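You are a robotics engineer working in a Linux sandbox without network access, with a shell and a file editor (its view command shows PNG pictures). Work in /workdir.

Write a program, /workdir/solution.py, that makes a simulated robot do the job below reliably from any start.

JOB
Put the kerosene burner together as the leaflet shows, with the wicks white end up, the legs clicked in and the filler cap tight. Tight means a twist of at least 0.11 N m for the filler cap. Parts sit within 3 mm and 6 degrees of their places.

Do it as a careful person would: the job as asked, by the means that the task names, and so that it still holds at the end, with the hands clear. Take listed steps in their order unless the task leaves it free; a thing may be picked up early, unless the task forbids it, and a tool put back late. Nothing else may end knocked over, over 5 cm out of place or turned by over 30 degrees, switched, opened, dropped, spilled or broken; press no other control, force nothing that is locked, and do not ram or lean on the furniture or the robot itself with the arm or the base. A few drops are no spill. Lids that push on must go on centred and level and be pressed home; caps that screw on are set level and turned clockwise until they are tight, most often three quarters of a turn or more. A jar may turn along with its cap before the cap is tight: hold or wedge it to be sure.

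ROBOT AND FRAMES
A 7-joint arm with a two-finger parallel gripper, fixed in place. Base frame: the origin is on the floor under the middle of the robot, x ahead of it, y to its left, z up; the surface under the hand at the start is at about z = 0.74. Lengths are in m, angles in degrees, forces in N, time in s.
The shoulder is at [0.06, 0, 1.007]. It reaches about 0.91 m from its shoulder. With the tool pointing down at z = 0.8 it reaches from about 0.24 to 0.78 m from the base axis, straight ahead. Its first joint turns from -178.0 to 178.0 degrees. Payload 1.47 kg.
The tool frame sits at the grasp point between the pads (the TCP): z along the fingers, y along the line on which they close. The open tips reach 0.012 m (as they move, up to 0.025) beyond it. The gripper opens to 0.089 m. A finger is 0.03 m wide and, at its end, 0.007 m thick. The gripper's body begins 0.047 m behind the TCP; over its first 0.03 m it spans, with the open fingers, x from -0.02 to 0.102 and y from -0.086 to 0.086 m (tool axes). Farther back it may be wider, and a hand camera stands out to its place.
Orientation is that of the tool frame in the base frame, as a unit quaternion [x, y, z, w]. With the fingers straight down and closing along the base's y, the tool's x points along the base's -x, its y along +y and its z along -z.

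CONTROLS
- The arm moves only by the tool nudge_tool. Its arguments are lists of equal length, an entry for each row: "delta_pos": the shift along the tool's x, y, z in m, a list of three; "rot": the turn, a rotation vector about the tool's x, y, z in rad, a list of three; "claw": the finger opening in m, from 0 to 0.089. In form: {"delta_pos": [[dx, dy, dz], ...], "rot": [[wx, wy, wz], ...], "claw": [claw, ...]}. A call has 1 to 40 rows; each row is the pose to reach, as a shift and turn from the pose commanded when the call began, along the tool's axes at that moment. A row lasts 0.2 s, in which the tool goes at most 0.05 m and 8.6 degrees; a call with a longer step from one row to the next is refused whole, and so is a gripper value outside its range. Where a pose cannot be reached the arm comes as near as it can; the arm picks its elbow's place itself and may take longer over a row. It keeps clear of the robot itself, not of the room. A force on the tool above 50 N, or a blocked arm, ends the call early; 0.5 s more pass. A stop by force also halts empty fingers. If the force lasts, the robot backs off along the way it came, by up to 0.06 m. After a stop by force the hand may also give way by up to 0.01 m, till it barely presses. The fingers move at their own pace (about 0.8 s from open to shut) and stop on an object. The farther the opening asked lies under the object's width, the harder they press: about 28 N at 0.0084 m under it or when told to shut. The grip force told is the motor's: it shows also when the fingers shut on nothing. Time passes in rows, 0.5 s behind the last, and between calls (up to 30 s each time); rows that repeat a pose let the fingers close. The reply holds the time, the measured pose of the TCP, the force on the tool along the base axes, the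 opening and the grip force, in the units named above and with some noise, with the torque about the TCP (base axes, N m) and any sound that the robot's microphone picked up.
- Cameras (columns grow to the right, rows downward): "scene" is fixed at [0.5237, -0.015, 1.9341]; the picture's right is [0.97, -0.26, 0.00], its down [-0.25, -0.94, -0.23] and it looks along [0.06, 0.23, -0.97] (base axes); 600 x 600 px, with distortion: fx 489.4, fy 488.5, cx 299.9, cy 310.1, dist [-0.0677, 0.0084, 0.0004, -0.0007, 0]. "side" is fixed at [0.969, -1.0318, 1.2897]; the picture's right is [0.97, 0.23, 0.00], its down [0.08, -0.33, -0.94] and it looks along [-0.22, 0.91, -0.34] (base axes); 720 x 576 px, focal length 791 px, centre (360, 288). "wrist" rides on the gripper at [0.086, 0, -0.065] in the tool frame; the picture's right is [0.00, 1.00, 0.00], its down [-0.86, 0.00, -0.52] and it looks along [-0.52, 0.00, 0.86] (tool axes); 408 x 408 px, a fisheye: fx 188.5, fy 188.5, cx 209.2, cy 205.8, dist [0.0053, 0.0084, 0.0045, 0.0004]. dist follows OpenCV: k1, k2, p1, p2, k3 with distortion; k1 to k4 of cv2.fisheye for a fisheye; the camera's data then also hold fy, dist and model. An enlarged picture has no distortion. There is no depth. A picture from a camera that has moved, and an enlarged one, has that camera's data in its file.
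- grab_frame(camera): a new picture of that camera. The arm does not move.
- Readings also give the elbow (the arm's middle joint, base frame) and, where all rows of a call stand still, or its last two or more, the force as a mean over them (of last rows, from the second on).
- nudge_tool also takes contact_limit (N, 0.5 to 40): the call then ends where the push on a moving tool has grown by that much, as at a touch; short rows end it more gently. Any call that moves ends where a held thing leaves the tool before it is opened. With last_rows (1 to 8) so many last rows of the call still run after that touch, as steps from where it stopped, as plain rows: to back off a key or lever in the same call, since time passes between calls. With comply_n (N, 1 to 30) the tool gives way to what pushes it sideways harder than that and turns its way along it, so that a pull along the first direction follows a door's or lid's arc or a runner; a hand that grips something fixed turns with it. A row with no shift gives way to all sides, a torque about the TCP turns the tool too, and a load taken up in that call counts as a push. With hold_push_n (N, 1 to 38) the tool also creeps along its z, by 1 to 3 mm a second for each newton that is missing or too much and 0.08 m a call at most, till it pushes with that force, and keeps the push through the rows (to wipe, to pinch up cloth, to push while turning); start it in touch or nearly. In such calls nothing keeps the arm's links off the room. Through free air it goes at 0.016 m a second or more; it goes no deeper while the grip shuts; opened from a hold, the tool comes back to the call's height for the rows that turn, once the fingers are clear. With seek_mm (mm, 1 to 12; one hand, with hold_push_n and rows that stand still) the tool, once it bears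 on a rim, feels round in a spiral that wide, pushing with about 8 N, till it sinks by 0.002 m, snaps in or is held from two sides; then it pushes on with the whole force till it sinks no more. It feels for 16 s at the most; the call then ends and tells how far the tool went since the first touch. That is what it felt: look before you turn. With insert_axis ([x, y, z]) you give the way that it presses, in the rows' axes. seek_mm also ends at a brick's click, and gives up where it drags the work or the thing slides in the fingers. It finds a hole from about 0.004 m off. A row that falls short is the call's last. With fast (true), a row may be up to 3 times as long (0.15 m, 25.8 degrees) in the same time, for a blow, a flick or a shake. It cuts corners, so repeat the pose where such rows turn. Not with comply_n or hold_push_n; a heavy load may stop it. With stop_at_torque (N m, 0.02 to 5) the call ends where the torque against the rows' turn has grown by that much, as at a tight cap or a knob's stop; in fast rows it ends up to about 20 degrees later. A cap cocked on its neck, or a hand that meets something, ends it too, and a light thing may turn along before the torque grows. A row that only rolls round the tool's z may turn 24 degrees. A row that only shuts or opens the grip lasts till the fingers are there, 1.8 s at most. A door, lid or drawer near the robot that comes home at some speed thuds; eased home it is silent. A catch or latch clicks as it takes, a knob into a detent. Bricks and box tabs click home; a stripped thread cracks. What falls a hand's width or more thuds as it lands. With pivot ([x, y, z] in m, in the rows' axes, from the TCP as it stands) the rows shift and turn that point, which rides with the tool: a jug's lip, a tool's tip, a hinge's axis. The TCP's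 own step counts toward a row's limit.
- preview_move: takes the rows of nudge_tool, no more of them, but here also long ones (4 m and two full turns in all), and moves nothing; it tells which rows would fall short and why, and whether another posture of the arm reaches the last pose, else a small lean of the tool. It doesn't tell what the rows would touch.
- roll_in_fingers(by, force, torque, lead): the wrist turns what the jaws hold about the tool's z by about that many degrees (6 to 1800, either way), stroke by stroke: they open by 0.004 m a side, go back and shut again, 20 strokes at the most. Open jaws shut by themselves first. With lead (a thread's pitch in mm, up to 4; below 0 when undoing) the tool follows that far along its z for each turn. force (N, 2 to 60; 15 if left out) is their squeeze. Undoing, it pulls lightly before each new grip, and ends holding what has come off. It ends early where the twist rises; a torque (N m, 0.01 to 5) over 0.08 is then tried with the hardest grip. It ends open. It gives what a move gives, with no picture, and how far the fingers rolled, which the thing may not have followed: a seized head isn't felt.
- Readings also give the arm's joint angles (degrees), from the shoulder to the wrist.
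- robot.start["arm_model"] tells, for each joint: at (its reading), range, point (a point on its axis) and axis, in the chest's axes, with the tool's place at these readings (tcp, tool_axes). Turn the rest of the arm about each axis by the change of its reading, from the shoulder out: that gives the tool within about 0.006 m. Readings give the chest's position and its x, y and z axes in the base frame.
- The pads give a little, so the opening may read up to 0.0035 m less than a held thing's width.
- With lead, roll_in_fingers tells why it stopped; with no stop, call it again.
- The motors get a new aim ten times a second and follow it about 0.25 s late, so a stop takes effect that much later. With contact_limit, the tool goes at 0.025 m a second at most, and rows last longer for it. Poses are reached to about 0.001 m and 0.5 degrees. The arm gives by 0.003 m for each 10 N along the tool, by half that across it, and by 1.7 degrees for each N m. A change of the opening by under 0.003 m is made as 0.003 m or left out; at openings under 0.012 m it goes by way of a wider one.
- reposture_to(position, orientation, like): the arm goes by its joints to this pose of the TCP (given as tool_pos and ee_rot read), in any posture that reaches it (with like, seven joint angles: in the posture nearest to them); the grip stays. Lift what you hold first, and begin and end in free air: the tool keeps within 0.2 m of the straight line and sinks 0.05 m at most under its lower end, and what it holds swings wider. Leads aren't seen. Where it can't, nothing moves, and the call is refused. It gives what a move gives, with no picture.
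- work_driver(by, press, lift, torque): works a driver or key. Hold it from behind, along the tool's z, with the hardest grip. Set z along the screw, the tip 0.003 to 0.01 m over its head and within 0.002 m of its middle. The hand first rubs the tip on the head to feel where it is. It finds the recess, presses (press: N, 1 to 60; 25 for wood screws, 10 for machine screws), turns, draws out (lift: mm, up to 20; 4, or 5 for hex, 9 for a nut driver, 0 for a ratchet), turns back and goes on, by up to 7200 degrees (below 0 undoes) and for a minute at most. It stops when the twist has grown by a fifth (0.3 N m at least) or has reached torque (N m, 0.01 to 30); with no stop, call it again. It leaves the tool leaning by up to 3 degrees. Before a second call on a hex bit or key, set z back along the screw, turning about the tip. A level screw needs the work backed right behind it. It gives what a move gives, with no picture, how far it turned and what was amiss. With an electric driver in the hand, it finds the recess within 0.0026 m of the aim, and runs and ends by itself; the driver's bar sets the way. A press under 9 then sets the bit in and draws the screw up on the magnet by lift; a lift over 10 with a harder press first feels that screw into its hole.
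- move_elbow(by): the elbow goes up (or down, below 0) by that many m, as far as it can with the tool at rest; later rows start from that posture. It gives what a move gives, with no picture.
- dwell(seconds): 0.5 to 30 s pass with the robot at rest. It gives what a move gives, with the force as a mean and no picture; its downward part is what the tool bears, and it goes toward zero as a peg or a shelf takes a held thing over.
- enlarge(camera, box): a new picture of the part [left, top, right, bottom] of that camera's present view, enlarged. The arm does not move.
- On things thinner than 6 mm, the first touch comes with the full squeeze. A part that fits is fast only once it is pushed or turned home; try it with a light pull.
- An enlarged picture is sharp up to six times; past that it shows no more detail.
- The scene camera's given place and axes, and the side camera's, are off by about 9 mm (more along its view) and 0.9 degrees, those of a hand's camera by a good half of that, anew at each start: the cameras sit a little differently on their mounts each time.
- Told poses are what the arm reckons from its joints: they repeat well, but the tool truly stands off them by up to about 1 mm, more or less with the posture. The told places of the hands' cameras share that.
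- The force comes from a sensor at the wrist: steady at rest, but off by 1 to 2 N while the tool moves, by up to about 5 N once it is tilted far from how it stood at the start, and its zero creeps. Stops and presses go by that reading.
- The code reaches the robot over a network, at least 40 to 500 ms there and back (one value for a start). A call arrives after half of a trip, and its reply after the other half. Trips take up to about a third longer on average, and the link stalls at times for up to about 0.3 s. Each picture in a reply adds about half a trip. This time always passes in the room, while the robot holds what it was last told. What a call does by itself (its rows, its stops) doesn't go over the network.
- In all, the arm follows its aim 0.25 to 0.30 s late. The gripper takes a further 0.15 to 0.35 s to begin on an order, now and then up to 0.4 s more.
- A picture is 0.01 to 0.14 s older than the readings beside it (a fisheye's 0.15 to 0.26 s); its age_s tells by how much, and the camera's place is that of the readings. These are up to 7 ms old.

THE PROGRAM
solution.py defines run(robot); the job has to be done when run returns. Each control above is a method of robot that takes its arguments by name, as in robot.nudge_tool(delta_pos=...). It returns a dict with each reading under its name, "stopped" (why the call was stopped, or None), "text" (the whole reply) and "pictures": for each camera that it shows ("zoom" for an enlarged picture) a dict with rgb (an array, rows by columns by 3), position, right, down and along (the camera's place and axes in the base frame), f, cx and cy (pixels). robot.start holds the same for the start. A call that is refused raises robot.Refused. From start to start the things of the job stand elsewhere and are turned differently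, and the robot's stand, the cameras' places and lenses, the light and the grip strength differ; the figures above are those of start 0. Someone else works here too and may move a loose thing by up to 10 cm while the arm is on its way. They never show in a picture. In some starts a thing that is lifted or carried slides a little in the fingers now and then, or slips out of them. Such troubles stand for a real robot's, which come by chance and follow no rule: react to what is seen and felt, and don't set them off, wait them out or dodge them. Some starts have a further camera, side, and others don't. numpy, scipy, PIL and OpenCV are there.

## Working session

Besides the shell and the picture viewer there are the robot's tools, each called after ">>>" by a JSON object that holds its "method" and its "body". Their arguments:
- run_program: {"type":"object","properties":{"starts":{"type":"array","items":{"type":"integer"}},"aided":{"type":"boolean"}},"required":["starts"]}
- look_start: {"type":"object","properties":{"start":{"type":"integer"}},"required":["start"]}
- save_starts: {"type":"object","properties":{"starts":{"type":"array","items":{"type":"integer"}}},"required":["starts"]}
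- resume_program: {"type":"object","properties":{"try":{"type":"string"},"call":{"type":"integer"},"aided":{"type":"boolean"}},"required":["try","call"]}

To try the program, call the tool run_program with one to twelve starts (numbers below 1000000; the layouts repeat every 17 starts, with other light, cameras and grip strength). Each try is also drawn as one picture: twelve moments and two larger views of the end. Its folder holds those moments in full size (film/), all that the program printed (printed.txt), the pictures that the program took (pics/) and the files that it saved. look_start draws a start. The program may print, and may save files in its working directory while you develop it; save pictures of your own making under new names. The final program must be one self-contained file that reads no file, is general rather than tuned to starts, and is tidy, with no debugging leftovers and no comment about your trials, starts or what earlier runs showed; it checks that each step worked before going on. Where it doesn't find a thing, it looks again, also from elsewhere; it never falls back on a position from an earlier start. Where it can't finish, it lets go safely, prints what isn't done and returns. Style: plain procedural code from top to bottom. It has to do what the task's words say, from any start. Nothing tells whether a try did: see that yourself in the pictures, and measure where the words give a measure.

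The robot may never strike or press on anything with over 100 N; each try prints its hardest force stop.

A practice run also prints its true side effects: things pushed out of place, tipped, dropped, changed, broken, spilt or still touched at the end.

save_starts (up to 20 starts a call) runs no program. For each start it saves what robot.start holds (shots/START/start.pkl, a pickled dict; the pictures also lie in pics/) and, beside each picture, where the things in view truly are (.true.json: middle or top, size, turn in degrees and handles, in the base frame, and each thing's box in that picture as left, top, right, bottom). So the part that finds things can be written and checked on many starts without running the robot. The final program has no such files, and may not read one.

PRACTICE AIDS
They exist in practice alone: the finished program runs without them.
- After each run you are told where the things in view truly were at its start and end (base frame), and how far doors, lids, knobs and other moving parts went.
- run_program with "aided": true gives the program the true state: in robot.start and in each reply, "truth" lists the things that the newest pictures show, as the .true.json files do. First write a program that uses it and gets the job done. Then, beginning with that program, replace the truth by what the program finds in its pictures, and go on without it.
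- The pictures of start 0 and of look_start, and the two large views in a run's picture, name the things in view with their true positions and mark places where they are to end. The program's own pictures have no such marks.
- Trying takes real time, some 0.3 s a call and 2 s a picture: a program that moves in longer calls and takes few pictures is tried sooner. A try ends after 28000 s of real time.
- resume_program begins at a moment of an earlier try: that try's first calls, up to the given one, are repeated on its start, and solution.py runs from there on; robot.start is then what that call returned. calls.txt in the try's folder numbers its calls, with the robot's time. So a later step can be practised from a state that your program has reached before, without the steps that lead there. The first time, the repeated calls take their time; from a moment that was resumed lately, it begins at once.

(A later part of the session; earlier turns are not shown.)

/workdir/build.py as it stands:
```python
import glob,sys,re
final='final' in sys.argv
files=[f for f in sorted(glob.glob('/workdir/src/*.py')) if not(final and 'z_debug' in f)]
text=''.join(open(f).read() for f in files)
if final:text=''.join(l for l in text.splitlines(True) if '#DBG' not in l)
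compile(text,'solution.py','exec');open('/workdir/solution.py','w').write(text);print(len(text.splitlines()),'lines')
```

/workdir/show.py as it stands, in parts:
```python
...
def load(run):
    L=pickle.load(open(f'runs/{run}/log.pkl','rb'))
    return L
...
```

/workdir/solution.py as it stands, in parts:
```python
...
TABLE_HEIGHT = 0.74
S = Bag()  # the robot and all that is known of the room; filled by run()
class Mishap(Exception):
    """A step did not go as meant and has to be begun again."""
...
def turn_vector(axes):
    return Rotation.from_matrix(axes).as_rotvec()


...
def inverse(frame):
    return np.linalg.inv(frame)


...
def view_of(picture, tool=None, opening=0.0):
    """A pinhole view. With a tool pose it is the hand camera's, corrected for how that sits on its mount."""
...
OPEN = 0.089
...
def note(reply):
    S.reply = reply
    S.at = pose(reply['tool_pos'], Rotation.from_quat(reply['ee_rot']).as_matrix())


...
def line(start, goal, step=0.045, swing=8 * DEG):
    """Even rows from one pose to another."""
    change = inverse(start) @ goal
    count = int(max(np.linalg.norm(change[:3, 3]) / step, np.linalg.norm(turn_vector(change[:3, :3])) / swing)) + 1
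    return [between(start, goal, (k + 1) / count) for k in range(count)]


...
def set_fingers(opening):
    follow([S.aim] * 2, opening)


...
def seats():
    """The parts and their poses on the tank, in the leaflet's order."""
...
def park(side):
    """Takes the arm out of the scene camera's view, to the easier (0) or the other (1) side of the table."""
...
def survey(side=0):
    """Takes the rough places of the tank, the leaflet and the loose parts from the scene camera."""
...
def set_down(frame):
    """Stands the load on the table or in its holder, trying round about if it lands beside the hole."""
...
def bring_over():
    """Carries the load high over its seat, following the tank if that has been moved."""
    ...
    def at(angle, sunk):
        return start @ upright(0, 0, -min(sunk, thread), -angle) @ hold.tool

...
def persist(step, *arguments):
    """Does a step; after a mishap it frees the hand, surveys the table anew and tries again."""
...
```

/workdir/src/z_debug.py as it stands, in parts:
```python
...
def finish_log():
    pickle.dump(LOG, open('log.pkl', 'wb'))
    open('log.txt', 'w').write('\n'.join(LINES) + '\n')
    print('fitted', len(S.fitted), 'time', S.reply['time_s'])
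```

>>> {"method": "run_program", "body": {"starts": [142,143,144,145,146,147,148,149,150,151,152,153]}}

```text
start 142: the program ran to its end; ended at 859 s after 405 calls; force stops 0; side effects: none; picture: runs/035_start142/film.png
truly, at the start (base frame, m): kerosene tank middle [0.642, -0.172, 0.788], turned 83.0 degrees; wick tube middle [0.449, 0.092, 0.771], turned -90.0 degrees; wick tube middle [0.448, 0.05, 0.771], turned -90.0 degrees; wick tube middle [0.448, 0.008, 0.771], turned -90.0 degrees; wick tube middle [0.491, 0.092, 0.771], turned -90.0 degrees; wick tube middle [0.49, 0.05, 0.771], turned -90.0 degrees; wick tube middle [0.49, 0.008, 0.771], turned -90.0 degrees; inner flame tube middle [0.495, 0.259, 0.775], turned -135.0 degrees; outer flame tube middle [0.747, 0.056, 0.778], turned 180.0 degrees; burner jacket middle [0.631, 0.22, 0.788], turned 72.0 degrees; flame spreader middle [0.479, -0.654, 0.752], turned -16.0 degrees; pot ring middle [0.679, -0.489, 0.756], turned -93.0 degrees; burner leg middle [0.497, -0.352, 0.813], turned -92.0 degrees; burner leg middle [0.495, -0.402, 0.813], turned -92.0 degrees; burner leg middle [0.493, -0.452, 0.813], turned -92.0 degrees; filler cap middle [0.448, -0.54, 0.748], turned 89.0 degrees
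truly, at the end (base frame, m): kerosene tank middle [0.643, -0.172, 0.788], turned 83.0 degrees; wick tube middle [0.607, -0.185, 0.833], turned 173.0 degrees; wick tube middle [0.611, -0.15, 0.833], turned -81.0 degrees; wick tube middle [0.643, -0.136, 0.833], turned -103.0 degrees; wick tube middle [0.67, -0.158, 0.833], turned -174.0 degrees; wick tube middle [0.666, -0.192, 0.833], turned -82.0 degrees; wick tube middle [0.634, -0.205, 0.833], turned -136.0 degrees; inner flame tube middle [0.639, -0.172, 0.865], turned 176.0 degrees; outer flame tube middle [0.639, -0.171, 0.862], turned 156.0 degrees; burner jacket middle [0.638, -0.171, 0.866], turned 25.0 degrees; flame spreader middle [0.639, -0.171, 0.905], turned 27.0 degrees; pot ring middle [0.639, -0.17, 0.941], turned -157.0 degrees; burner leg middle [0.677, -0.26, 0.869], turned -70.0 degrees; burner leg middle [0.697, -0.094, 0.869], turned -56.0 degrees; burner leg middle [0.543, -0.159, 0.869], turned -81.0 degrees; filler cap middle [0.732, -0.155, 0.814], turned 137.0 degrees
The burner is put together.

start 143: the program ran to its end; ended at 911 s after 422 calls; force stops 0; side effects: none; picture: runs/035_start143/film.png
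truly, at the start (base frame, m): kerosene tank middle [0.415, 0.405, 0.788], turned 130.0 degrees; wick tube middle [0.201, 0.58, 0.771], turned -65.0 degrees; wick tube middle [0.219, 0.542, 0.771], turned -65.0 degrees; wick tube middle [0.236, 0.504, 0.771], turned -65.0 degrees; wick tube middle [0.239, 0.598, 0.771], turned -65.0 degrees; wick tube middle [0.257, 0.56, 0.771], turned -65.0 degrees; wick tube middle [0.274, 0.522, 0.771], turned -65.0 degrees; inner flame tube middle [0.033, 0.518, 0.775], turned -25.0 degrees; outer flame tube middle [0.345, 0.64, 0.778], turned -33.0 degrees; burner jacket middle [0.087, 0.666, 0.788], turned 8.0 degrees; flame spreader middle [0.645, 0.037, 0.752], turned 64.0 degrees; pot ring middle [0.713, 0.237, 0.756], turned -41.0 degrees; burner leg middle [0.485, 0.192, 0.813], turned -47.0 degrees; burner leg middle [0.519, 0.156, 0.813], turned -47.0 degrees; burner leg middle [0.553, 0.119, 0.813], turned -47.0 degrees; filler cap middle [0.563, -0.009, 0.748], turned 32.0 degrees
truly, at the end (base frame, m): kerosene tank middle [0.416, 0.405, 0.788], turned 130.0 degrees; wick tube middle [0.446, 0.409, 0.833], turned -79.0 degrees; wick tube middle [0.401, 0.37, 0.833], turned -19.0 degrees; wick tube middle [0.39, 0.43, 0.833], turned -78.0 degrees; wick tube middle [0.425, 0.435, 0.833], turned -158.0 degrees; wick tube middle [0.434, 0.377, 0.833], turned -112.0 degrees; wick tube middle [0.378, 0.397, 0.833], turned -84.0 degrees; inner flame tube middle [0.412, 0.404, 0.865], turned -69.0 degrees; outer flame tube middle [0.413, 0.404, 0.862], turned -30.0 degrees; burner jacket middle [0.412, 0.403, 0.866], turned -23.0 degrees; flame spreader middle [0.413, 0.404, 0.905], turned 110.0 degrees; pot ring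 middle [0.413, 0.403, 0.941], turned 10.0 degrees; burner leg middle [0.396, 0.498, 0.869], turned 4.0 degrees; burner leg middle [0.504, 0.37, 0.869], turned -16.0 degrees; burner leg middle [0.338, 0.34, 0.869], turned 4.0 degrees; filler cap middle [0.464, 0.483, 0.814], turned 83.0 degrees
The burner is put together.

start 144: the program ran to its end; ended at 784 s after 393 calls; force stops 0; side effects: none; picture: runs/035_start144/film.png
truly, at the start (base frame, m): kerosene tank middle [0.526, 0.18, 0.788], turned -43.0 degrees; wick tube middle [0.302, 0.317, 0.771], turned -36.0 degrees; wick tube middle [0.336, 0.292, 0.771], turned -36.0 degrees; wick tube middle [0.37, 0.267, 0.771], turned -36.0 degrees; wick tube middle [0.327, 0.351, 0.771], turned -36.0 degrees; wick tube middle [0.361, 0.326, 0.771], turned -36.0 degrees; wick tube middle [0.395, 0.301, 0.771], turned -36.0 degrees; inner flame tube middle [0.266, 0.442, 0.775], turned -28.0 degrees; outer flame tube middle [0.587, 0.45, 0.778], turned 128.0 degrees; burner jacket middle [0.35, 0.616, 0.788], turned -164.0 degrees; flame spreader middle [0.782, -0.19, 0.752], turned 11.0 degrees; pot ring middle [0.832, 0.044, 0.756], turned 64.0 degrees; burner leg middle [0.574, -0.062, 0.813], turned -26.0 degrees; burner leg middle [0.619, -0.084, 0.813], turned -26.0 degrees; burner leg middle [0.664, -0.106, 0.813], turned -26.0 degrees; filler cap middle [0.429, 0.042, 0.748], turned -81.0 degrees
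truly, at the end (base frame, m): kerosene tank middle [0.527, 0.18, 0.788], turned -43.0 degrees; wick tube middle [0.555, 0.16, 0.833], turned -133.0 degrees; wick tube middle [0.563, 0.194, 0.833], turned -27.0 degrees; wick tube middle [0.537, 0.217, 0.833], turned -102.0 degrees; wick tube middle [0.504, 0.207, 0.833], turned -61.0 degrees; wick tube middle [0.497, 0.173, 0.833], turned -27.0 degrees; wick tube middle [0.521, 0.15, 0.833], turned -94.0 degrees; inner flame tube middle [0.529, 0.184, 0.865], turned -68.0 degrees; outer flame tube middle [0.53, 0.183, 0.862], turned 116.0 degrees; burner jacket middle [0.53, 0.183, 0.866], turned 152.0 degrees; flame spreader middle [0.53, 0.183, 0.905], turned 48.0 degrees; pot ring middle [0.53, 0.183, 0.941], turned 77.0 degrees; burner leg middle [0.596, 0.254, 0.869], turned 6.0 degrees; burner leg middle [0.557, 0.09, 0.869], turned 1.0 degrees; burner leg middle [0.435, 0.205, 0.869], turned 16.0 degrees; filler cap middle [0.487, 0.098, 0.814], turned -53.0 degrees
The burner is put together.

start 145: the program ran to its end; ended at 885 s after 393 calls; force stops 0; side effects: none; picture: runs/035_start145/film.png
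truly, at the start (base frame, m): kerosene tank middle [0.611, 0.111, 0.788], turned -40.0 degrees; wick tube middle [0.279, 0.243, 0.771], turned -60.0 degrees; wick tube middle [0.3, 0.207, 0.771], turned -60.0 degrees; wick tube middle [0.321, 0.17, 0.771], turned -60.0 degrees; wick tube middle [0.316, 0.264, 0.771], turned -60.0 degrees; wick tube middle [0.337, 0.228, 0.771], turned -60.0 degrees; wick tube middle [0.357, 0.191, 0.771], turned -60.0 degrees; inner flame tube middle [0.36, 0.514, 0.775], turned -58.0 degrees; outer flame tube middle [0.441, 0.289, 0.778], turned 122.0 degrees; burner jacket middle [0.523, 0.439, 0.788], turned 38.0 degrees; flame spreader middle [0.848, -0.274, 0.752], turned 68.0 degrees; pot ring middle [0.845, -0.025, 0.756], turned -46.0 degrees; burner leg middle [0.63, -0.132, 0.813], turned -31.0 degrees; burner leg middle [0.673, -0.157, 0.813], turned -31.0 degrees; burner leg middle [0.716, -0.183, 0.813], turned -31.0 degrees; filler cap middle [0.574, -0.091, 0.748], turned 62.0 degrees
truly, at the end (base frame, m): kerosene tank middle [0.611, 0.111, 0.788], turned -40.0 degrees; wick tube middle [0.619, 0.149, 0.833], turned -130.0 degrees; wick tube middle [0.646, 0.126, 0.833], turned -25.0 degrees; wick tube middle [0.639, 0.092, 0.833], turned -130.0 degrees; wick tube middle [0.607, 0.08, 0.833], turned -116.0 degrees; wick tube middle [0.581, 0.102, 0.833], turned -69.0 degrees; wick tube middle [0.587, 0.137, 0.833], turned -78.0 degrees; inner flame tube middle [0.613, 0.114, 0.865], turned -106.0 degrees; outer flame tube middle [0.613, 0.114, 0.862], turned 94.0 degrees; burner jacket middle [0.614, 0.114, 0.866], turned 1.0 degrees; flame spreader middle [0.614, 0.115, 0.905], turned 98.0 degrees; pot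 ring middle [0.613, 0.114, 0.941], turned -40.0 degrees; burner leg middle [0.676, 0.189, 0.869], turned 3.0 degrees; burner leg middle [0.647, 0.023, 0.869], turned -3.0 degrees; burner leg middle [0.518, 0.131, 0.869], turned 9.0 degrees; filler cap middle [0.577, 0.027, 0.814], turned 113.0 degrees
The burner is put together.

start 146: the program ran to its end; ended at 897 s after 415 calls; force stops 0; side effects: none; picture: runs/035_start146/film.png
truly, at the start (base frame, m): kerosene tank middle [0.634, -0.304, 0.788], turned -168.0 degrees; wick tube middle [0.502, 0.133, 0.771], turned -106.0 degrees; wick tube middle [0.49, 0.093, 0.771], turned -106.0 degrees; wick tube middle [0.479, 0.052, 0.771], turned -106.0 degrees; wick tube middle [0.542, 0.122, 0.771], turned -106.0 degrees; wick tube middle [0.531, 0.081, 0.771], turned -106.0 degrees; wick tube middle [0.519, 0.041, 0.771], turned -106.0 degrees; inner flame tube middle [0.458, 0.208, 0.775], turned -177.0 degrees; outer flame tube middle [0.688, -0.085, 0.778], turned -97.0 degrees; burner jacket middle [0.692, 0.197, 0.788], turned -152.0 degrees; flame spreader middle [0.425, -0.666, 0.752], turned -53.0 degrees; pot ring middle [0.598, -0.632, 0.756], turned 179.0 degrees; burner leg middle [0.412, -0.427, 0.813], turned -93.0 degrees; burner leg middle [0.409, -0.477, 0.813], turned -93.0 degrees; burner leg middle [0.406, -0.527, 0.813], turned -93.0 degrees; filler cap middle [0.454, -0.149, 0.748], turned -69.0 degrees
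truly, at the end (base frame, m): kerosene tank middle [0.634, -0.303, 0.788], turned -168.0 degrees; wick tube middle [0.669, -0.299, 0.833], turned 146.0 degrees; wick tube middle [0.624, -0.339, 0.833], turned -164.0 degrees; wick tube middle [0.601, -0.313, 0.833], turned -123.0 degrees; wick tube middle [0.612, -0.28, 0.833], turned -79.0 degrees; wick tube middle [0.646, -0.274, 0.833], turned -169.0 degrees; wick tube middle [0.658, -0.332, 0.833], turned -146.0 degrees; inner flame tube middle [0.635, -0.307, 0.865], turned 129.0 degrees; outer flame tube middle [0.635, -0.307, 0.862], turned -115.0 degrees; burner jacket middle [0.635, -0.307, 0.866], turned 140.0 degrees; flame spreader middle [0.635, -0.307, 0.905], turned -46.0 degrees; pot ring middle [0.634, -0.306, 0.941], turned -168.0 degrees; burner leg middle [0.655, -0.402, 0.869], turned -75.0 degrees; burner leg middle [0.707, -0.242, 0.869], turned -60.0 degrees; burner leg middle [0.543, -0.276, 0.869], turned -87.0 degrees; filler cap middle [0.589, -0.223, 0.814], turned -92.0 degrees
The burner is put together.

start 147: the program ran to its end; ended at 971 s after 409 calls; force stops 0; side effects: none; picture: runs/035_start147/film.png
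truly, at the start (base frame, m): kerosene tank middle [0.568, 0.146, 0.788], turned 44.0 degrees; wick tube middle [0.243, 0.248, 0.771], turned -41.0 degrees; wick tube middle [0.275, 0.22, 0.771], turned -41.0 degrees; wick tube middle [0.307, 0.193, 0.771], turned -41.0 degrees; wick tube middle [0.27, 0.28, 0.771], turned -41.0 degrees; wick tube middle [0.302, 0.252, 0.771], turned -41.0 degrees; wick tube middle [0.334, 0.225, 0.771], turned -41.0 degrees; inner flame tube middle [0.333, 0.47, 0.775], turned 136.0 degrees; outer flame tube middle [0.47, 0.351, 0.778], turned 67.0 degrees; burner jacket middle [0.508, 0.546, 0.788], turned 149.0 degrees; flame spreader middle [0.754, -0.264, 0.752], turned 151.0 degrees; pot ring middle [0.857, 0.009, 0.756], turned -27.0 degrees; burner leg middle [0.61, -0.067, 0.813], turned -46.0 degrees; burner leg middle [0.645, -0.103, 0.813], turned -46.0 degrees; burner leg middle [0.68, -0.139, 0.813], turned -46.0 degrees; filler cap middle [0.524, -0.073, 0.748], turned 128.0 degrees
truly, at the end (base frame, m): kerosene tank middle [0.569, 0.146, 0.788], turned 42.0 degrees; wick tube middle [0.592, 0.172, 0.833], turned -81.0 degrees; wick tube middle [0.559, 0.182, 0.833], turned -58.0 degrees; wick tube middle [0.534, 0.16, 0.833], turned -51.0 degrees; wick tube middle [0.573, 0.115, 0.833], turned -97.0 degrees; wick tube middle [0.54, 0.125, 0.833], turned 29.0 degrees; wick tube middle [0.599, 0.138, 0.833], turned -6.0 degrees; inner flame tube middle [0.566, 0.15, 0.865], turned 96.0 degrees; outer flame tube middle [0.566, 0.149, 0.862], turned 43.0 degrees; burner jacket middle [0.566, 0.149, 0.866], turned 98.0 degrees; flame spreader middle [0.566, 0.149, 0.905], turned -167.0 degrees; pot ring middle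 [0.566, 0.149, 0.941], turned -78.0 degrees; burner leg middle [0.661, 0.169, 0.869], turned -27.0 degrees; burner leg middle [0.501, 0.221, 0.869], turned 2.0 degrees; burner leg middle [0.536, 0.057, 0.869], turned -7.0 degrees; filler cap middle [0.647, 0.1, 0.814], turned 143.0 degrees
The burner is put together.

start 148: the program ran to its end; ended at 818 s after 348 calls; force stops 0; side effects: none; picture: runs/035_start148/film.png
truly, at the start (base frame, m): kerosene tank middle [0.646, 0.132, 0.788], turned -35.0 degrees; wick tube middle [0.316, 0.267, 0.771], turned -43.0 degrees; wick tube middle [0.347, 0.238, 0.771], turned -43.0 degrees; wick tube middle [0.377, 0.21, 0.771], turned -43.0 degrees; wick tube middle [0.345, 0.298, 0.771], turned -43.0 degrees; wick tube middle [0.375, 0.269, 0.771], turned -43.0 degrees; wick tube middle [0.406, 0.24, 0.771], turned -43.0 degrees; inner flame tube middle [0.357, 0.399, 0.775], turned 89.0 degrees; outer flame tube middle [0.526, 0.334, 0.778], turned 177.0 degrees; burner jacket middle [0.426, 0.52, 0.788], turned 117.0 degrees; flame spreader middle [0.848, -0.278, 0.752], turned 68.0 degrees; pot ring middle [0.882, -0.066, 0.756], turned -133.0 degrees; burner leg middle [0.673, -0.141, 0.813], turned -51.0 degrees; burner leg middle [0.704, -0.18, 0.813], turned -51.0 degrees; burner leg middle [0.735, -0.219, 0.813], turned -51.0 degrees; filler cap middle [0.567, -0.05, 0.748], turned 69.0 degrees
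truly, at the end (base frame, m): kerosene tank middle [0.648, 0.131, 0.788], turned -35.0 degrees; wick tube middle [0.678, 0.114, 0.833], turned -122.0 degrees; wick tube middle [0.68, 0.149, 0.833], turned -17.0 degrees; wick tube middle [0.653, 0.168, 0.833], turned -93.0 degrees; wick tube middle [0.621, 0.153, 0.833], turned -70.0 degrees; wick tube middle [0.618, 0.12, 0.833], turned -18.0 degrees; wick tube middle [0.647, 0.099, 0.833], turned -84.0 degrees; inner flame tube middle [0.65, 0.133, 0.865], turned 44.0 degrees; outer flame tube middle [0.65, 0.134, 0.862], turned 156.0 degrees; burner jacket middle [0.426, 0.52, 0.788], turned 117.0 degrees; flame spreader middle [0.788, -0.053, 0.764], turned 80.0 degrees; pot ring middle [0.882, -0.066, 0.756], turned -133.0 degrees; burner leg middle [0.673, -0.141, 0.813], turned -51.0 degrees; burner leg middle [0.704, -0.18, 0.813], turned -51.0 degrees; burner leg middle [0.735, -0.219, 0.813], turned -51.0 degrees; filler cap middle [0.621, 0.044, 0.814], turned 132.0 degrees
Mishap: there is no way to grip the filler cap.
Mishap: the flame spreader slipped out of the fingers.
Mishap: there is no way to grip the flame spreader.
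Mishap: there is no way to grip the flame spreader.
Mishap: there is no way to grip the flame spreader.
Mishap: there is no way to grip the flame spreader.
Not done: 1 x flame spreader, 1 x pot ring, 1 x burner jacket, 3 x burner leg

start 149: the program ran to its end; ended at 993 s after 406 calls; force stops 0; side effects: none; picture: runs/035_start149/film.png
truly, at the start (base frame, m): kerosene tank middle [0.629, 0.262, 0.788], turned -60.0 degrees; wick tube middle [0.32, 0.351, 0.771], turned -44.0 degrees; wick tube middle [0.35, 0.322, 0.771], turned -44.0 degrees; wick tube middle [0.38, 0.292, 0.771], turned -44.0 degrees; wick tube middle [0.349, 0.381, 0.771], turned -44.0 degrees; wick tube middle [0.379, 0.352, 0.771], turned -44.0 degrees; wick tube middle [0.409, 0.323, 0.771], turned -44.0 degrees; inner flame tube middle [0.347, 0.547, 0.775], turned 100.0 degrees; outer flame tube middle [0.479, 0.461, 0.778], turned -130.0 degrees; burner jacket middle [0.433, 0.676, 0.788], turned -1.0 degrees; flame spreader middle [0.849, -0.192, 0.752], turned 8.0 degrees; pot ring middle [0.894, 0.048, 0.756], turned -147.0 degrees; burner leg middle [0.66, 0.015, 0.813], turned -40.0 degrees; burner leg middle [0.698, -0.017, 0.813], turned -40.0 degrees; burner leg middle [0.736, -0.049, 0.813], turned -40.0 degrees; filler cap middle [0.472, 0.143, 0.748], turned 103.0 degrees
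truly, at the end (base frame, m): kerosene tank middle [0.63, 0.263, 0.788], turned -60.0 degrees; wick tube middle [0.65, 0.295, 0.833], turned -144.0 degrees; wick tube middle [0.651, 0.236, 0.833], turned -112.0 degrees; wick tube middle [0.667, 0.265, 0.833], turned -43.0 degrees; wick tube middle [0.616, 0.235, 0.833], turned -130.0 degrees; wick tube middle [0.616, 0.295, 0.833], turned -125.0 degrees; wick tube middle [0.599, 0.265, 0.833], turned -44.0 degrees; inner flame tube middle [0.633, 0.264, 0.865], turned 63.0 degrees; outer flame tube middle [0.634, 0.266, 0.862], turned -150.0 degrees; burner jacket middle [0.634, 0.265, 0.866], turned -54.0 degrees; flame spreader middle [0.633, 0.265, 0.905], turned 42.0 degrees; pot ring middle [0.634, 0.265, 0.941], turned 180.0 degrees; burner leg middle [0.717, 0.313, 0.869], turned -19.0 degrees; burner leg middle [0.633, 0.168, 0.869], turned -31.0 degrees; burner leg middle [0.549, 0.314, 0.869], turned -16.0 degrees; filler cap middle [0.568, 0.196, 0.814], turned 136.0 degrees
The burner is put together.

start 150: the program ran to its end; ended at 1002 s after 420 calls; force stops 0; side effects: none; picture: runs/035_start150/film.png
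truly, at the start (base frame, m): kerosene tank middle [0.667, 0.152, 0.788], turned -42.0 degrees; wick tube middle [0.354, 0.298, 0.771], turned -43.0 degrees; wick tube middle [0.385, 0.269, 0.771], turned -43.0 degrees; wick tube middle [0.415, 0.24, 0.771], turned -43.0 degrees; wick tube middle [0.383, 0.328, 0.771], turned -43.0 degrees; wick tube middle [0.414, 0.299, 0.771], turned -43.0 degrees; wick tube middle [0.444, 0.27, 0.771], turned -43.0 degrees; inner flame tube middle [0.24, 0.337, 0.775], turned 74.0 degrees; outer flame tube middle [0.722, 0.4, 0.778], turned 178.0 degrees; burner jacket middle [0.494, 0.556, 0.788], turned -6.0 degrees; flame spreader middle [0.875, -0.263, 0.752], turned -98.0 degrees; pot ring middle [0.926, -0.028, 0.756], turned -40.0 degrees; burner leg middle [0.692, -0.092, 0.813], turned -37.0 degrees; burner leg middle [0.732, -0.122, 0.813], turned -37.0 degrees; burner leg middle [0.772, -0.152, 0.813], turned -37.0 degrees; filler cap middle [0.529, 0.026, 0.748], turned -140.0 degrees
truly, at the end (base frame, m): kerosene tank middle [0.668, 0.153, 0.788], turned -43.0 degrees; wick tube middle [0.696, 0.132, 0.833], turned -173.0 degrees; wick tube middle [0.703, 0.166, 0.833], turned -30.0 degrees; wick tube middle [0.677, 0.19, 0.833], turned -104.0 degrees; wick tube middle [0.644, 0.18, 0.833], turned -71.0 degrees; wick tube middle [0.637, 0.146, 0.833], turned -14.0 degrees; wick tube middle [0.662, 0.123, 0.833], turned -91.0 degrees; inner flame tube middle [0.67, 0.157, 0.865], turned 26.0 degrees; outer flame tube middle [0.67, 0.157, 0.862], turned -161.0 degrees; burner jacket middle [0.671, 0.156, 0.866], turned -64.0 degrees; flame spreader middle [0.67, 0.156, 0.905], turned -38.0 degrees; pot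 ring middle [0.669, 0.156, 0.941], turned -43.0 degrees; burner leg middle [0.736, 0.227, 0.869], turned -7.0 degrees; burner leg middle [0.699, 0.063, 0.869], turned -13.0 degrees; burner leg middle [0.576, 0.177, 0.869], turned 1.0 degrees; filler cap middle [0.629, 0.071, 0.814], turned -78.0 degrees
The burner is put together.

start 151: the program ran to its end; ended at 933 s after 410 calls; force stops 0; side effects: none; picture: runs/035_start151/film.png
truly, at the start (base frame, m): kerosene tank middle [0.667, 0.144, 0.788], turned 132.0 degrees; wick tube middle [0.291, 0.209, 0.771], turned -39.0 degrees; wick tube middle [0.324, 0.183, 0.771], turned -39.0 degrees; wick tube middle [0.356, 0.157, 0.771], turned -39.0 degrees; wick tube middle [0.317, 0.242, 0.771], turned -39.0 degrees; wick tube middle [0.35, 0.216, 0.771], turned -39.0 degrees; wick tube middle [0.383, 0.19, 0.771], turned -39.0 degrees; inner flame tube middle [0.389, 0.377, 0.775], turned -156.0 degrees; outer flame tube middle [0.459, 0.263, 0.778], turned -79.0 degrees; burner jacket middle [0.577, 0.489, 0.788], turned 0.0 degrees; flame spreader middle [0.82, -0.322, 0.752], turned -118.0 degrees; pot ring middle [0.872, -0.052, 0.756], turned -34.0 degrees; burner leg middle [0.643, -0.12, 0.813], turned -49.0 degrees; burner leg middle [0.676, -0.158, 0.813], turned -49.0 degrees; burner leg middle [0.709, -0.195, 0.813], turned -49.0 degrees; filler cap middle [0.508, 0.066, 0.748], turned -177.0 degrees
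truly, at the end (base frame, m): kerosene tank middle [0.667, 0.145, 0.788], turned 132.0 degrees; wick tube middle [0.64, 0.168, 0.833], turned -101.0 degrees; wick tube middle [0.63, 0.135, 0.833], turned 4.0 degrees; wick tube middle [0.653, 0.109, 0.833], turned -103.0 degrees; wick tube middle [0.687, 0.117, 0.833], turned -27.0 degrees; wick tube middle [0.698, 0.149, 0.833], turned 4.0 degrees; wick tube middle [0.674, 0.175, 0.833], turned -88.0 degrees; inner flame tube middle [0.664, 0.141, 0.865], turned 170.0 degrees; outer flame tube middle [0.664, 0.142, 0.862], turned -99.0 degrees; burner jacket middle [0.664, 0.143, 0.866], turned -11.0 degrees; flame spreader middle [0.664, 0.142, 0.905], turned -80.0 degrees; pot ring middle [0.664, 0.142, 0.941], turned -108.0 degrees; burner leg middle [0.756, 0.112, 0.869], turned -22.0 degrees; burner leg middle [0.644, 0.237, 0.869], turned -26.0 degrees; burner leg middle [0.592, 0.077, 0.869], turned -21.0 degrees; filler cap middle [0.713, 0.223, 0.814], turned -134.0 degrees
The burner is put together.

start 152: the program ran to its end; ended at 818 s after 400 calls; force stops 0; side effects: none; picture: runs/035_start152/film.png
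truly, at the start (base frame, m): kerosene tank middle [0.622, 0.096, 0.788], turned -46.0 degrees; wick tube middle [0.352, 0.221, 0.771], turned -54.0 degrees; wick tube middle [0.377, 0.187, 0.771], turned -54.0 degrees; wick tube middle [0.402, 0.153, 0.771], turned -54.0 degrees; wick tube middle [0.386, 0.246, 0.771], turned -54.0 degrees; wick tube middle [0.411, 0.212, 0.771], turned -54.0 degrees; wick tube middle [0.436, 0.178, 0.771], turned -54.0 degrees; inner flame tube middle [0.223, 0.332, 0.775], turned 144.0 degrees; outer flame tube middle [0.468, 0.317, 0.778], turned -113.0 degrees; burner jacket middle [0.515, 0.553, 0.788], turned 65.0 degrees; flame spreader middle [0.856, -0.268, 0.752], turned 64.0 degrees; pot ring middle [0.907, -0.062, 0.756], turned 44.0 degrees; burner leg middle [0.649, -0.125, 0.813], turned -39.0 degrees; burner leg middle [0.688, -0.157, 0.813], turned -39.0 degrees; burner leg middle [0.726, -0.189, 0.813], turned -39.0 degrees; filler cap middle [0.558, -0.101, 0.748], turned 153.0 degrees
truly, at the end (base frame, m): kerosene tank middle [0.623, 0.096, 0.788], turned -46.0 degrees; wick tube middle [0.651, 0.074, 0.833], turned -138.0 degrees; wick tube middle [0.66, 0.106, 0.833], turned 5.0 degrees; wick tube middle [0.636, 0.132, 0.833], turned -107.0 degrees; wick tube middle [0.602, 0.124, 0.833], turned -77.0 degrees; wick tube middle [0.593, 0.09, 0.833], turned 6.0 degrees; wick tube middle [0.617, 0.066, 0.833], turned -92.0 degrees; inner flame tube middle [0.626, 0.098, 0.865], turned 89.0 degrees; outer flame tube middle [0.627, 0.099, 0.862], turned -143.0 degrees; burner jacket middle [0.626, 0.099, 0.866], turned 68.0 degrees; flame spreader middle [0.627, 0.098, 0.905], turned 86.0 degrees; pot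 ring middle [0.626, 0.098, 0.941], turned 74.0 degrees; burner leg middle [0.696, 0.166, 0.869], turned -14.0 degrees; burner leg middle [0.65, 0.004, 0.869], turned -10.0 degrees; burner leg middle [0.533, 0.126, 0.869], turned -4.0 degrees; filler cap middle [0.58, 0.016, 0.814], turned -177.0 degrees
The burner is put together.

start 153: the program ran to its end; ended at 845 s after 393 calls; force stops 0; side effects: none; picture: runs/035_start153/film.png
truly, at the start (base frame, m): kerosene tank middle [0.631, 0.272, 0.788], turned -36.0 degrees; wick tube middle [0.396, 0.474, 0.771], turned -69.0 degrees; wick tube middle [0.412, 0.435, 0.771], turned -69.0 degrees; wick tube middle [0.427, 0.396, 0.771], turned -69.0 degrees; wick tube middle [0.435, 0.49, 0.771], turned -69.0 degrees; wick tube middle [0.451, 0.45, 0.771], turned -69.0 degrees; wick tube middle [0.466, 0.411, 0.771], turned -69.0 degrees; inner flame tube middle [0.266, 0.532, 0.775], turned -16.0 degrees; outer flame tube middle [0.57, 0.527, 0.778], turned -126.0 degrees; burner jacket middle [0.337, 0.655, 0.788], turned 169.0 degrees; flame spreader middle [0.848, -0.158, 0.752], turned 173.0 degrees; pot ring middle [0.884, 0.083, 0.756], turned -57.0 degrees; burner leg middle [0.666, 0.018, 0.813], turned -39.0 degrees; burner leg middle [0.705, -0.014, 0.813], turned -39.0 degrees; burner leg middle [0.744, -0.045, 0.813], turned -39.0 degrees; filler cap middle [0.555, 0.091, 0.748], turned -95.0 degrees
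truly, at the end (base frame, m): kerosene tank middle [0.632, 0.271, 0.788], turned -36.0 degrees; wick tube middle [0.607, 0.294, 0.833], turned -115.0 degrees; wick tube middle [0.666, 0.288, 0.833], turned -67.0 degrees; wick tube middle [0.662, 0.254, 0.833], turned -168.0 degrees; wick tube middle [0.631, 0.24, 0.833], turned -128.0 degrees; wick tube middle [0.603, 0.26, 0.833], turned -67.0 degrees; wick tube middle [0.638, 0.308, 0.833], turned -157.0 degrees; inner flame tube middle [0.634, 0.275, 0.865], turned -66.0 degrees; outer flame tube middle [0.635, 0.275, 0.862], turned 143.0 degrees; burner jacket middle [0.634, 0.275, 0.866], turned 135.0 degrees; flame spreader middle [0.635, 0.275, 0.905], turned -161.0 degrees; pot ring middle [0.634, 0.275, 0.941], turned -35.0 degrees; burner leg middle [0.691, 0.353, 0.869], turned -9.0 degrees; burner leg middle [0.674, 0.186, 0.869], turned -20.0 degrees; burner leg middle [0.538, 0.284, 0.869], turned -6.0 degrees; filler cap middle [0.604, 0.184, 0.814], turned -49.0 degrees
The burner is put together.
```

View /workdir/runs/035_start148/film.png

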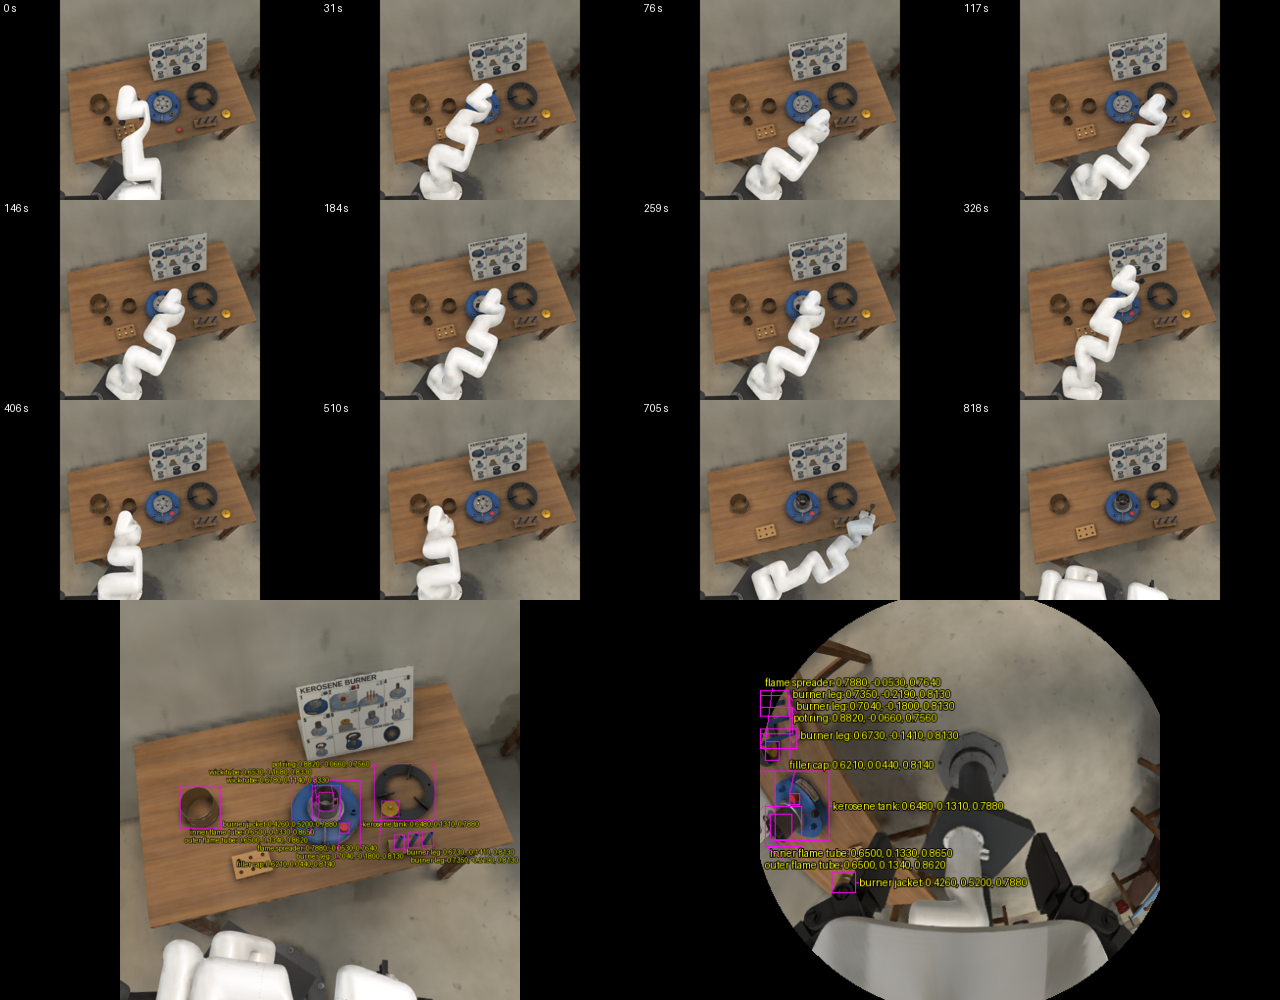

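```bash
cd /workdir; ls runs/035_start148 runs/035_start148/pics | grep -v json | tr '\n' ' ' | cut -c1-2500; grep -v nudge runs/035_start148/calls.txt | sed -n '1,30p' | tr '\n' ';'
```

```text
runs/035_start148: calls.txt film film.png pics printed.txt solution.py  runs/035_start148/pics: 000_scene.png 000_side.png 000_wrist.png 002_zoom.png 003_zoom.png 005_zoom.png 006_zoom.png 010_zoom.png 013_zoom.png 017_zoom.png 020_zoom.png 024_zoom.png 027_zoom.png 030_zoom.png 035_zoom.png 038_zoom.png 043_zoom.png 047_zoom.png 051_zoom.png 052_zoom.png 053_zoom.png 054_zoom.png 058_zoom.png 061_zoom.png 070_zoom.png 072_zoom.png 077_zoom.png 081_zoom.png 086_zoom.png 090_zoom.png 099_zoom.png 150_zoom.png 154_zoom.png 157_zoom.png 165_zoom.png 167_zoom.png 174_zoom.png 179_zoom.png 181_zoom.png 189_zoom.png 191_zoom.png 199_zoom.png 203_zoom.png 206_zoom.png 213_zoom.png 215_zoom.png 223_zoom.png 227_zoom.png 230_zoom.png 237_zoom.png 239_zoom.png 247_zoom.png 251_zoom.png 253_zoom.png 261_zoom.png 263_zoom.png 271_zoom.png 275_zoom.png 277_zoom.png 285_zoom.png 287_zoom.png 294_zoom.png 298_zoom.png 301_zoom.png 308_zoom.png 310_zoom.png 318_zoom.png 322_zoom.png 324_zoom.png 331_zoom.png 334_zoom.png 341_zoom.png 345_zoom.png 347_zoom.png 357_zoom.png 358_zoom.png 359_zoom.png 360_zoom.png 363_zoom.png 366_zoom.png 367_zoom.png 368_zoom.png 369_zoom.png 374_zoom.png 377_zoom.png 378_zoom.png 379_zoom.png 380_zoom.png 385_zoom.png 388_zoom.png 389_zoom.png 390_zoom.png 391_zoom.png 394_zoom.png 
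1 4.5 s reposture_to;2 4.8 s enlarge;3 5.2 s enlarge;4 5.6 s enlarge;5 6.0 s enlarge;6 13.8 s reposture_to;8 15.8 s enlarge;10 21.2 s enlarge;13 31.2 s enlarge;15 37.8 s enlarge;18 46.9 s enlarge;20 53.6 s enlarge;22 59.4 s enlarge;25 71.2 s reposture_to;26 71.5 s enlarge;28 75.9 s enlarge;31 82.5 s reposture_to;32 82.7 s enlarge;34 94.9 s reposture_to;35 95.1 s enlarge;37 104.0 s reposture_to;38 104.2 s enlarge;39 104.6 s enlarge;40 105.0 s enlarge;41 105.3 s enlarge;43 118.1 s reposture_to;44 118.4 s enlarge;46 123.0 s enlarge;53 138.4 s enlarge;55 140.8 s enlarge;
```

```bash
cd /workdir && sed -n '296,318p' runs/035_start148/calls.txt | tr '\n' ';'; echo; for f in $(grep -l "slipped out" runs/01[1-8]_*/log.txt runs/020_*/log.txt); do echo $f; grep -B3 -A3 "slipped out" $f | grep -E "gripped|STOPPED|slipped|survey" | cut -c1-175; done; grep -h "slipped" runs/022_*/printed.txt runs/030_*/printed.txt runs/035_*/printed.txt | sort | uniq -c; cat x_drop2.py
```

```text
296 682.6 s enlarge;297 685.0 s nudge_tool;298 691.2 s nudge_tool;299 692.5 s reposture_to;300 692.8 s enlarge;301 698.5 s nudge_tool;302 698.8 s enlarge;303 700.4 s nudge_tool;304 702.9 s nudge_tool;305 704.6 s nudge_tool;306 707.0 s nudge_tool;307 709.6 s nudge_tool;308 713.2 s nudge_tool;309 714.5 s nudge_tool;310 717.3 s reposture_to;311 717.6 s enlarge;312 718.0 s enlarge;313 718.4 s enlarge;314 718.8 s enlarge;315 731.0 s nudge_tool;316 732.5 s reposture_to;317 732.7 s enlarge;318 737.5 s nudge_tool;
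runs/012_start2/log.txt
[587] gripped inner 0.0508 27.50 lean 0
[593] STOPPED stopped in row 8: the held thing left the tool; the commanded pose is now the measured one
[593] MISHAP the inner flame tube slipped out of the fingers
[598] survey [('spreader', [0.828, -0.287]), ('ring', [0.88, -0.083]), ('jacket', [0.303, 0.452]), ('outer', [0.573, 0.392]), ('inner', [0.429, 0.252]), ('leg', [0.634, -0.085
runs/014_start54/log.txt
[547] gripped inner 0.0512 25.30 lean 0
[550] STOPPED stopped in row 8: the held thing left the tool; the commanded pose is now the measured one
[550] MISHAP the inner flame tube slipped out of the fingers
[556] survey [('spreader', [0.869, -0.175]), ('ring', [0.881, 0.087]), ('jacket', [0.512, 0.605]), ('outer', [0.47, 0.44]), ('inner', [0.226, 0.809]), ('leg', [0.659, 0.025]),
runs/014_start64/log.txt
[566] gripped outer 0.0053 22.70 lean 0
[571] STOPPED stopped in row 9: the held thing left the tool; the commanded pose is now the measured one
[571] MISHAP the outer flame tube slipped out of the fingers
[575] survey [('spreader', [0.851, -0.188]), ('ring', [0.897, 0.046]), ('jacket', [0.436, 0.675]), ('outer', [0.475, 0.427]), ('leg', [0.665, 0.007]), ('leg', [0.739, -0.051])
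runs/015_start1/log.txt
[529] STOPPED stopped in row 1: the held thing left the tool; the commanded pose is now the measured one
[529] MISHAP the wick slipped out of the fingers
[535] survey [('spreader', [0.708, -0.102]), ('cap', [0.722, 0.312]), ('ring', [0.784, 0.108]), ('jacket', [0.139, 0.669]), ('outer', [0.37, 0.604]), ('inner', [0.254, 0.559])
runs/015_start4/log.txt
[233] gripped outer 0.0061 28.00 lean 15
[243] STOPPED stopped in row 20: the held thing left the tool; the commanded pose is now the measured one
[243] MISHAP the outer flame tube slipped out of the fingers
[247] survey [('spreader', [0.561, 0.026]), ('cap', [0.745, 0.066]), ('ring', [0.663, 0.208]), ('jacket', [0.128, 0.687]), ('inner', [0.014, 0.59]), ('leg', [0.5, 0.086]), ('l
runs/015_start8/log.txt
[171] STOPPED stopped in row 16: the held thing left the tool; the commanded pose is now the measured one
[171] MISHAP the inner flame tube slipped out of the fingers
[177] survey [('spreader', [0.779, -0.185]), ('cap', [0.431, 0.043]), ('ring', [0.829, 0.047]), ('jacket', [0.35, 0.616]), ('outer', [0.587, 0.451]), ('leg', [0.619, -0.083]),
runs/017_start75/log.txt
[896] gripped ring 0.0059 28.10 lean 0
[902] STOPPED stopped in row 10: the held thing left the tool; the commanded pose is now the measured one
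[902] MISHAP the pot ring slipped out of the fingers
[906] survey [('ring', [0.71, 0.239])] tank [0.411 0.404]
runs/017_start78/log.txt
[723] gripped leg 0.0148 28.20 lean 15
[725] STOPPED stopped in row 8: the held thing left the tool; the commanded pose is now the measured one
[725] MISHAP the burner leg slipped out of the fingers
[730] survey [('ring', [0.593, -0.63]), ('leg', [0.402, -0.523]), ('leg', [0.405, -0.474])] tank [ 0.635 -0.306]
runs/018_start81/log.txt
[616] gripped jacket 0.0048 26.90 lean 10
[621] STOPPED stopped in row 10: the held thing left the tool; the commanded pose is now the measured one
[621] MISHAP the burner jacket slipped out of the fingers
[626] survey [('ring', [0.893, 0.048]), ('jacket', [0.425, 0.638]), ('leg', [0.732, -0.05]), ('leg', [0.657, 0.014]), ('leg', [0.695, -0.017])] tank [0.631 0.262]
[654] gripped jacket 0.0048 27.10 lean 0
[657] STOPPED stopped in row 8: the held thing left the tool; the commanded pose is now the measured one
[657] MISHAP the burner jacket slipped out of the fingers
[662] survey [('ring', [0.893, 0.048]), ('jacket', [0.413, 0.631]), ('leg', [0.732, -0.05]), ('leg', [0.657, 0.014]), ('leg', [0.695, -0.017])] tank [0.631 0.262]
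runs/018_start88/log.txt
[614] gripped jacket 0.0048 27.00 lean 0
[616] STOPPED stopped in row 8: the held thing left the tool; the commanded pose is now the measured one
[616] MISHAP the burner jacket slipped out of the fingers
[620] survey [('ring', [0.883, 0.089]), ('jacket', [0.49, 0.573]), ('leg', [0.748, -0.03]), ('leg', [0.664, 0.024]), ('leg', [0.704, -0.003])] tank [0.628 0.26 ]
runs/020_start91/log.txt
[536] gripped spreader 0.0137 27.30 lean 20
[542] STOPPED stopped in row 7: the held thing left the tool; the commanded pose is now the measured one
[542] MISHAP the flame spreader slipped out of the fingers
[547] survey [('spreader', [0.505, -0.62]), ('ring', [0.679, -0.488]), ('jacket', [0.632, 0.223]), ('leg', [0.491, -0.45]), ('leg', [0.494, -0.401]), ('leg', [0.496, -0.351])]
runs/020_start97/log.txt
[658] gripped jacket 0.0044 23.90 lean 0
[666] STOPPED stopped in row 8: the held thing left the tool; the commanded pose is now the measured one
[666] MISHAP the burner jacket slipped out of the fingers
[670] survey [('ring', [0.887, -0.062]), ('jacket', [0.478, 0.484]), ('leg', [0.676, -0.142]), ('leg', [0.708, -0.181]), ('leg', [0.739, -0.22])] tank [0.649 0.136]
      2 Mishap: the burner jacket slipped out of the fingers.
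      4 Mishap: the flame spreader slipped out of the fingers.
      3 Mishap: the inner flame tube slipped out of the fingers.
      1 Mishap: the outer flame tube slipped out of the fingers.
      2 Mishap: the wick slipped out of the fingers.


_lift, DROPS = lift, {}


def lift():
    _lift()
    kind = S.load[0]
    if DROPS.get(kind, 0) > 0 and hasattr(S.way, 'seat'):
        DROPS[kind] -= 1
        load, extra = S.load, RNG.uniform(0, 0.07)
        rows = [inverse(S.aim) @ r for r in line(S.aim, drawn_in(raised(S.aim, extra + 0.03), S.load), 0.012)]
        n = max(0, len(rows) - 4)
        S.load = None
        S.claw = S.reply['finger_gap'] + 0.0035
        note(S.robot.nudge_tool(delta_pos=[r[:3, 3].tolist() for r in rows], rot=[turn_vector(r[:3, :3]).tolist() for r in rows],
                                claw=[0.0 if i < n else S.claw for i in range(len(rows))]))
        S.aim = S.aim @ rows[-1]
        set_fingers(S.claw + 0.006)
        say('DROP', kind, extra)
        raise Mishap('dropped ' + kind)


def keep_truth():
    pass


def run(robot):
    global RNG
    vars(S).update(robot=robot, mount=np.eye(4), scene_error=np.eye(4), table=TABLE_HEIGHT, hand_tint=None,
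                   tank=None, board=None, loose=[], fitted=[], homes=[], load=None, claw=OPEN, tight=False)
    note(robot.start)
    S.aim = S.at.copy()
    S.camera = inverse(S.at) @ view_of(robot.start['pictures']['wrist']).told
    RNG = np.random.default_rng(int(robot.start['pictures']['scene']['rgb'].sum()))
    import builtins
    shown = builtins.print
    globals()['print'] = lambda *a: None
    persist(learn_camera)
    failed, report = set(), []
    todo = seats()
    for kind, seat in [todo[i] for i in (0, 1, 2, 7, 8, 9, 10, 11, 12, 13, 14)]:
        if kind in failed or (kind == 'spreader' and 'inner' in failed) or (kind == 'ring' and 'leg' in failed):
            continue
        DROPS[kind] = 0 if kind == 'leg' and [k for k, _ in S.fitted].count('leg') == 1 else 1
        first = len(LINES)
        try:
            persist(put_on, kind, seat)
        except Mishap:
            failed.add(kind)
            say('FAILED', kind)
        mine = LINES[first:]
        report.append(f"{kind}:{sum('MISHAP' in l for l in mine)}m{sum('] rising' in l for l in mine)}r" + '!FAIL' * (kind in failed))
    shown(' '.join(report))
    park(0)
    finish_log()
```

```bash
cd /workdir && cat > x_drop4.py <<'E'


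_go, ARMED = go, []


def go(path, claw=None):
    if not ARMED or np.linalg.norm((path[-1] - path[0])[:2, 3]) < 0.15:
        return _go(path, claw)
    ARMED.clear()
    path = [row for start, goal in zip([S.aim] + path, path) for row in line(start, goal)][:40]
    far = np.array([np.linalg.norm((p - path[0])[:2, 3]) for p in path])
    n = max(0, int(np.searchsorted(far, RNG.uniform(0.06, 0.27))) - 2)
    rows = [inverse(S.aim) @ r for r in path[:n + 6]]
    kind, S.load = S.load[0], None
    S.claw = S.reply['finger_gap'] + 0.004
    note(S.robot.nudge_tool(delta_pos=[r[:3, 3].tolist() for r in rows], rot=[turn_vector(r[:3, :3]).tolist() for r in rows],
                            claw=[0.0 if i < n else S.claw for i in range(len(rows))]))
    S.aim = S.at.copy()
    set_fingers(S.claw + 0.006)
    say('DROP', kind, path[n][:3, 3])
    raise Mishap('dropped ' + kind)


def keep_truth():
    pass


def run(robot):
    global RNG
    vars(S).update(robot=robot, mount=np.eye(4), scene_error=np.eye(4), table=TABLE_HEIGHT, hand_tint=None,
                   tank=None, board=None, loose=[], fitted=[], homes=[], load=None, claw=OPEN, tight=False)
    note(robot.start)
    S.aim = S.at.copy()
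    S.camera = inverse(S.at) @ view_of(robot.start['pictures']['wrist']).told
    RNG = np.random.default_rng(int(robot.start['pictures']['scene']['rgb'].sum()) + SEED)
    import builtins
    shown = builtins.print
    globals()['print'] = lambda *a: None
    persist(learn_camera)
    kind, seat = seats()[9]
    report, home = [], None
    try:
        persist(take, kind, seat)
        home = S.way.start
        for rep in range(5):
            first = len(LINES)
            ARMED.append(1)
            try:
                bring_over()
            except Mishap:
                pass
            ARMED.clear()
            if S.load:
                set_down(home)
            survey()
            persist(take, kind, seat)
            report.append('ok' + 'm' * sum('MISHAP' in l for l in LINES[first:]))
            set_down(home)
            S.loose.append(Bag(kind=kind, frame=home))
            persist(take, kind, seat)
    except Mishap:
        report.append('FAIL ' + [l for l in LINES if 'MISHAP' in l][-1])
    except Exception:
        import traceback
        shown(traceback.format_exc()[-700:])
    shown(' '.join(report))
    if S.load:
        set_down(home)
    park(0)
    finish_log()
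E
python3 build.py && cat x_drop4.py >> solution.py && echo "SEED = 0" >> solution.py
```

```text
1932 lines
```

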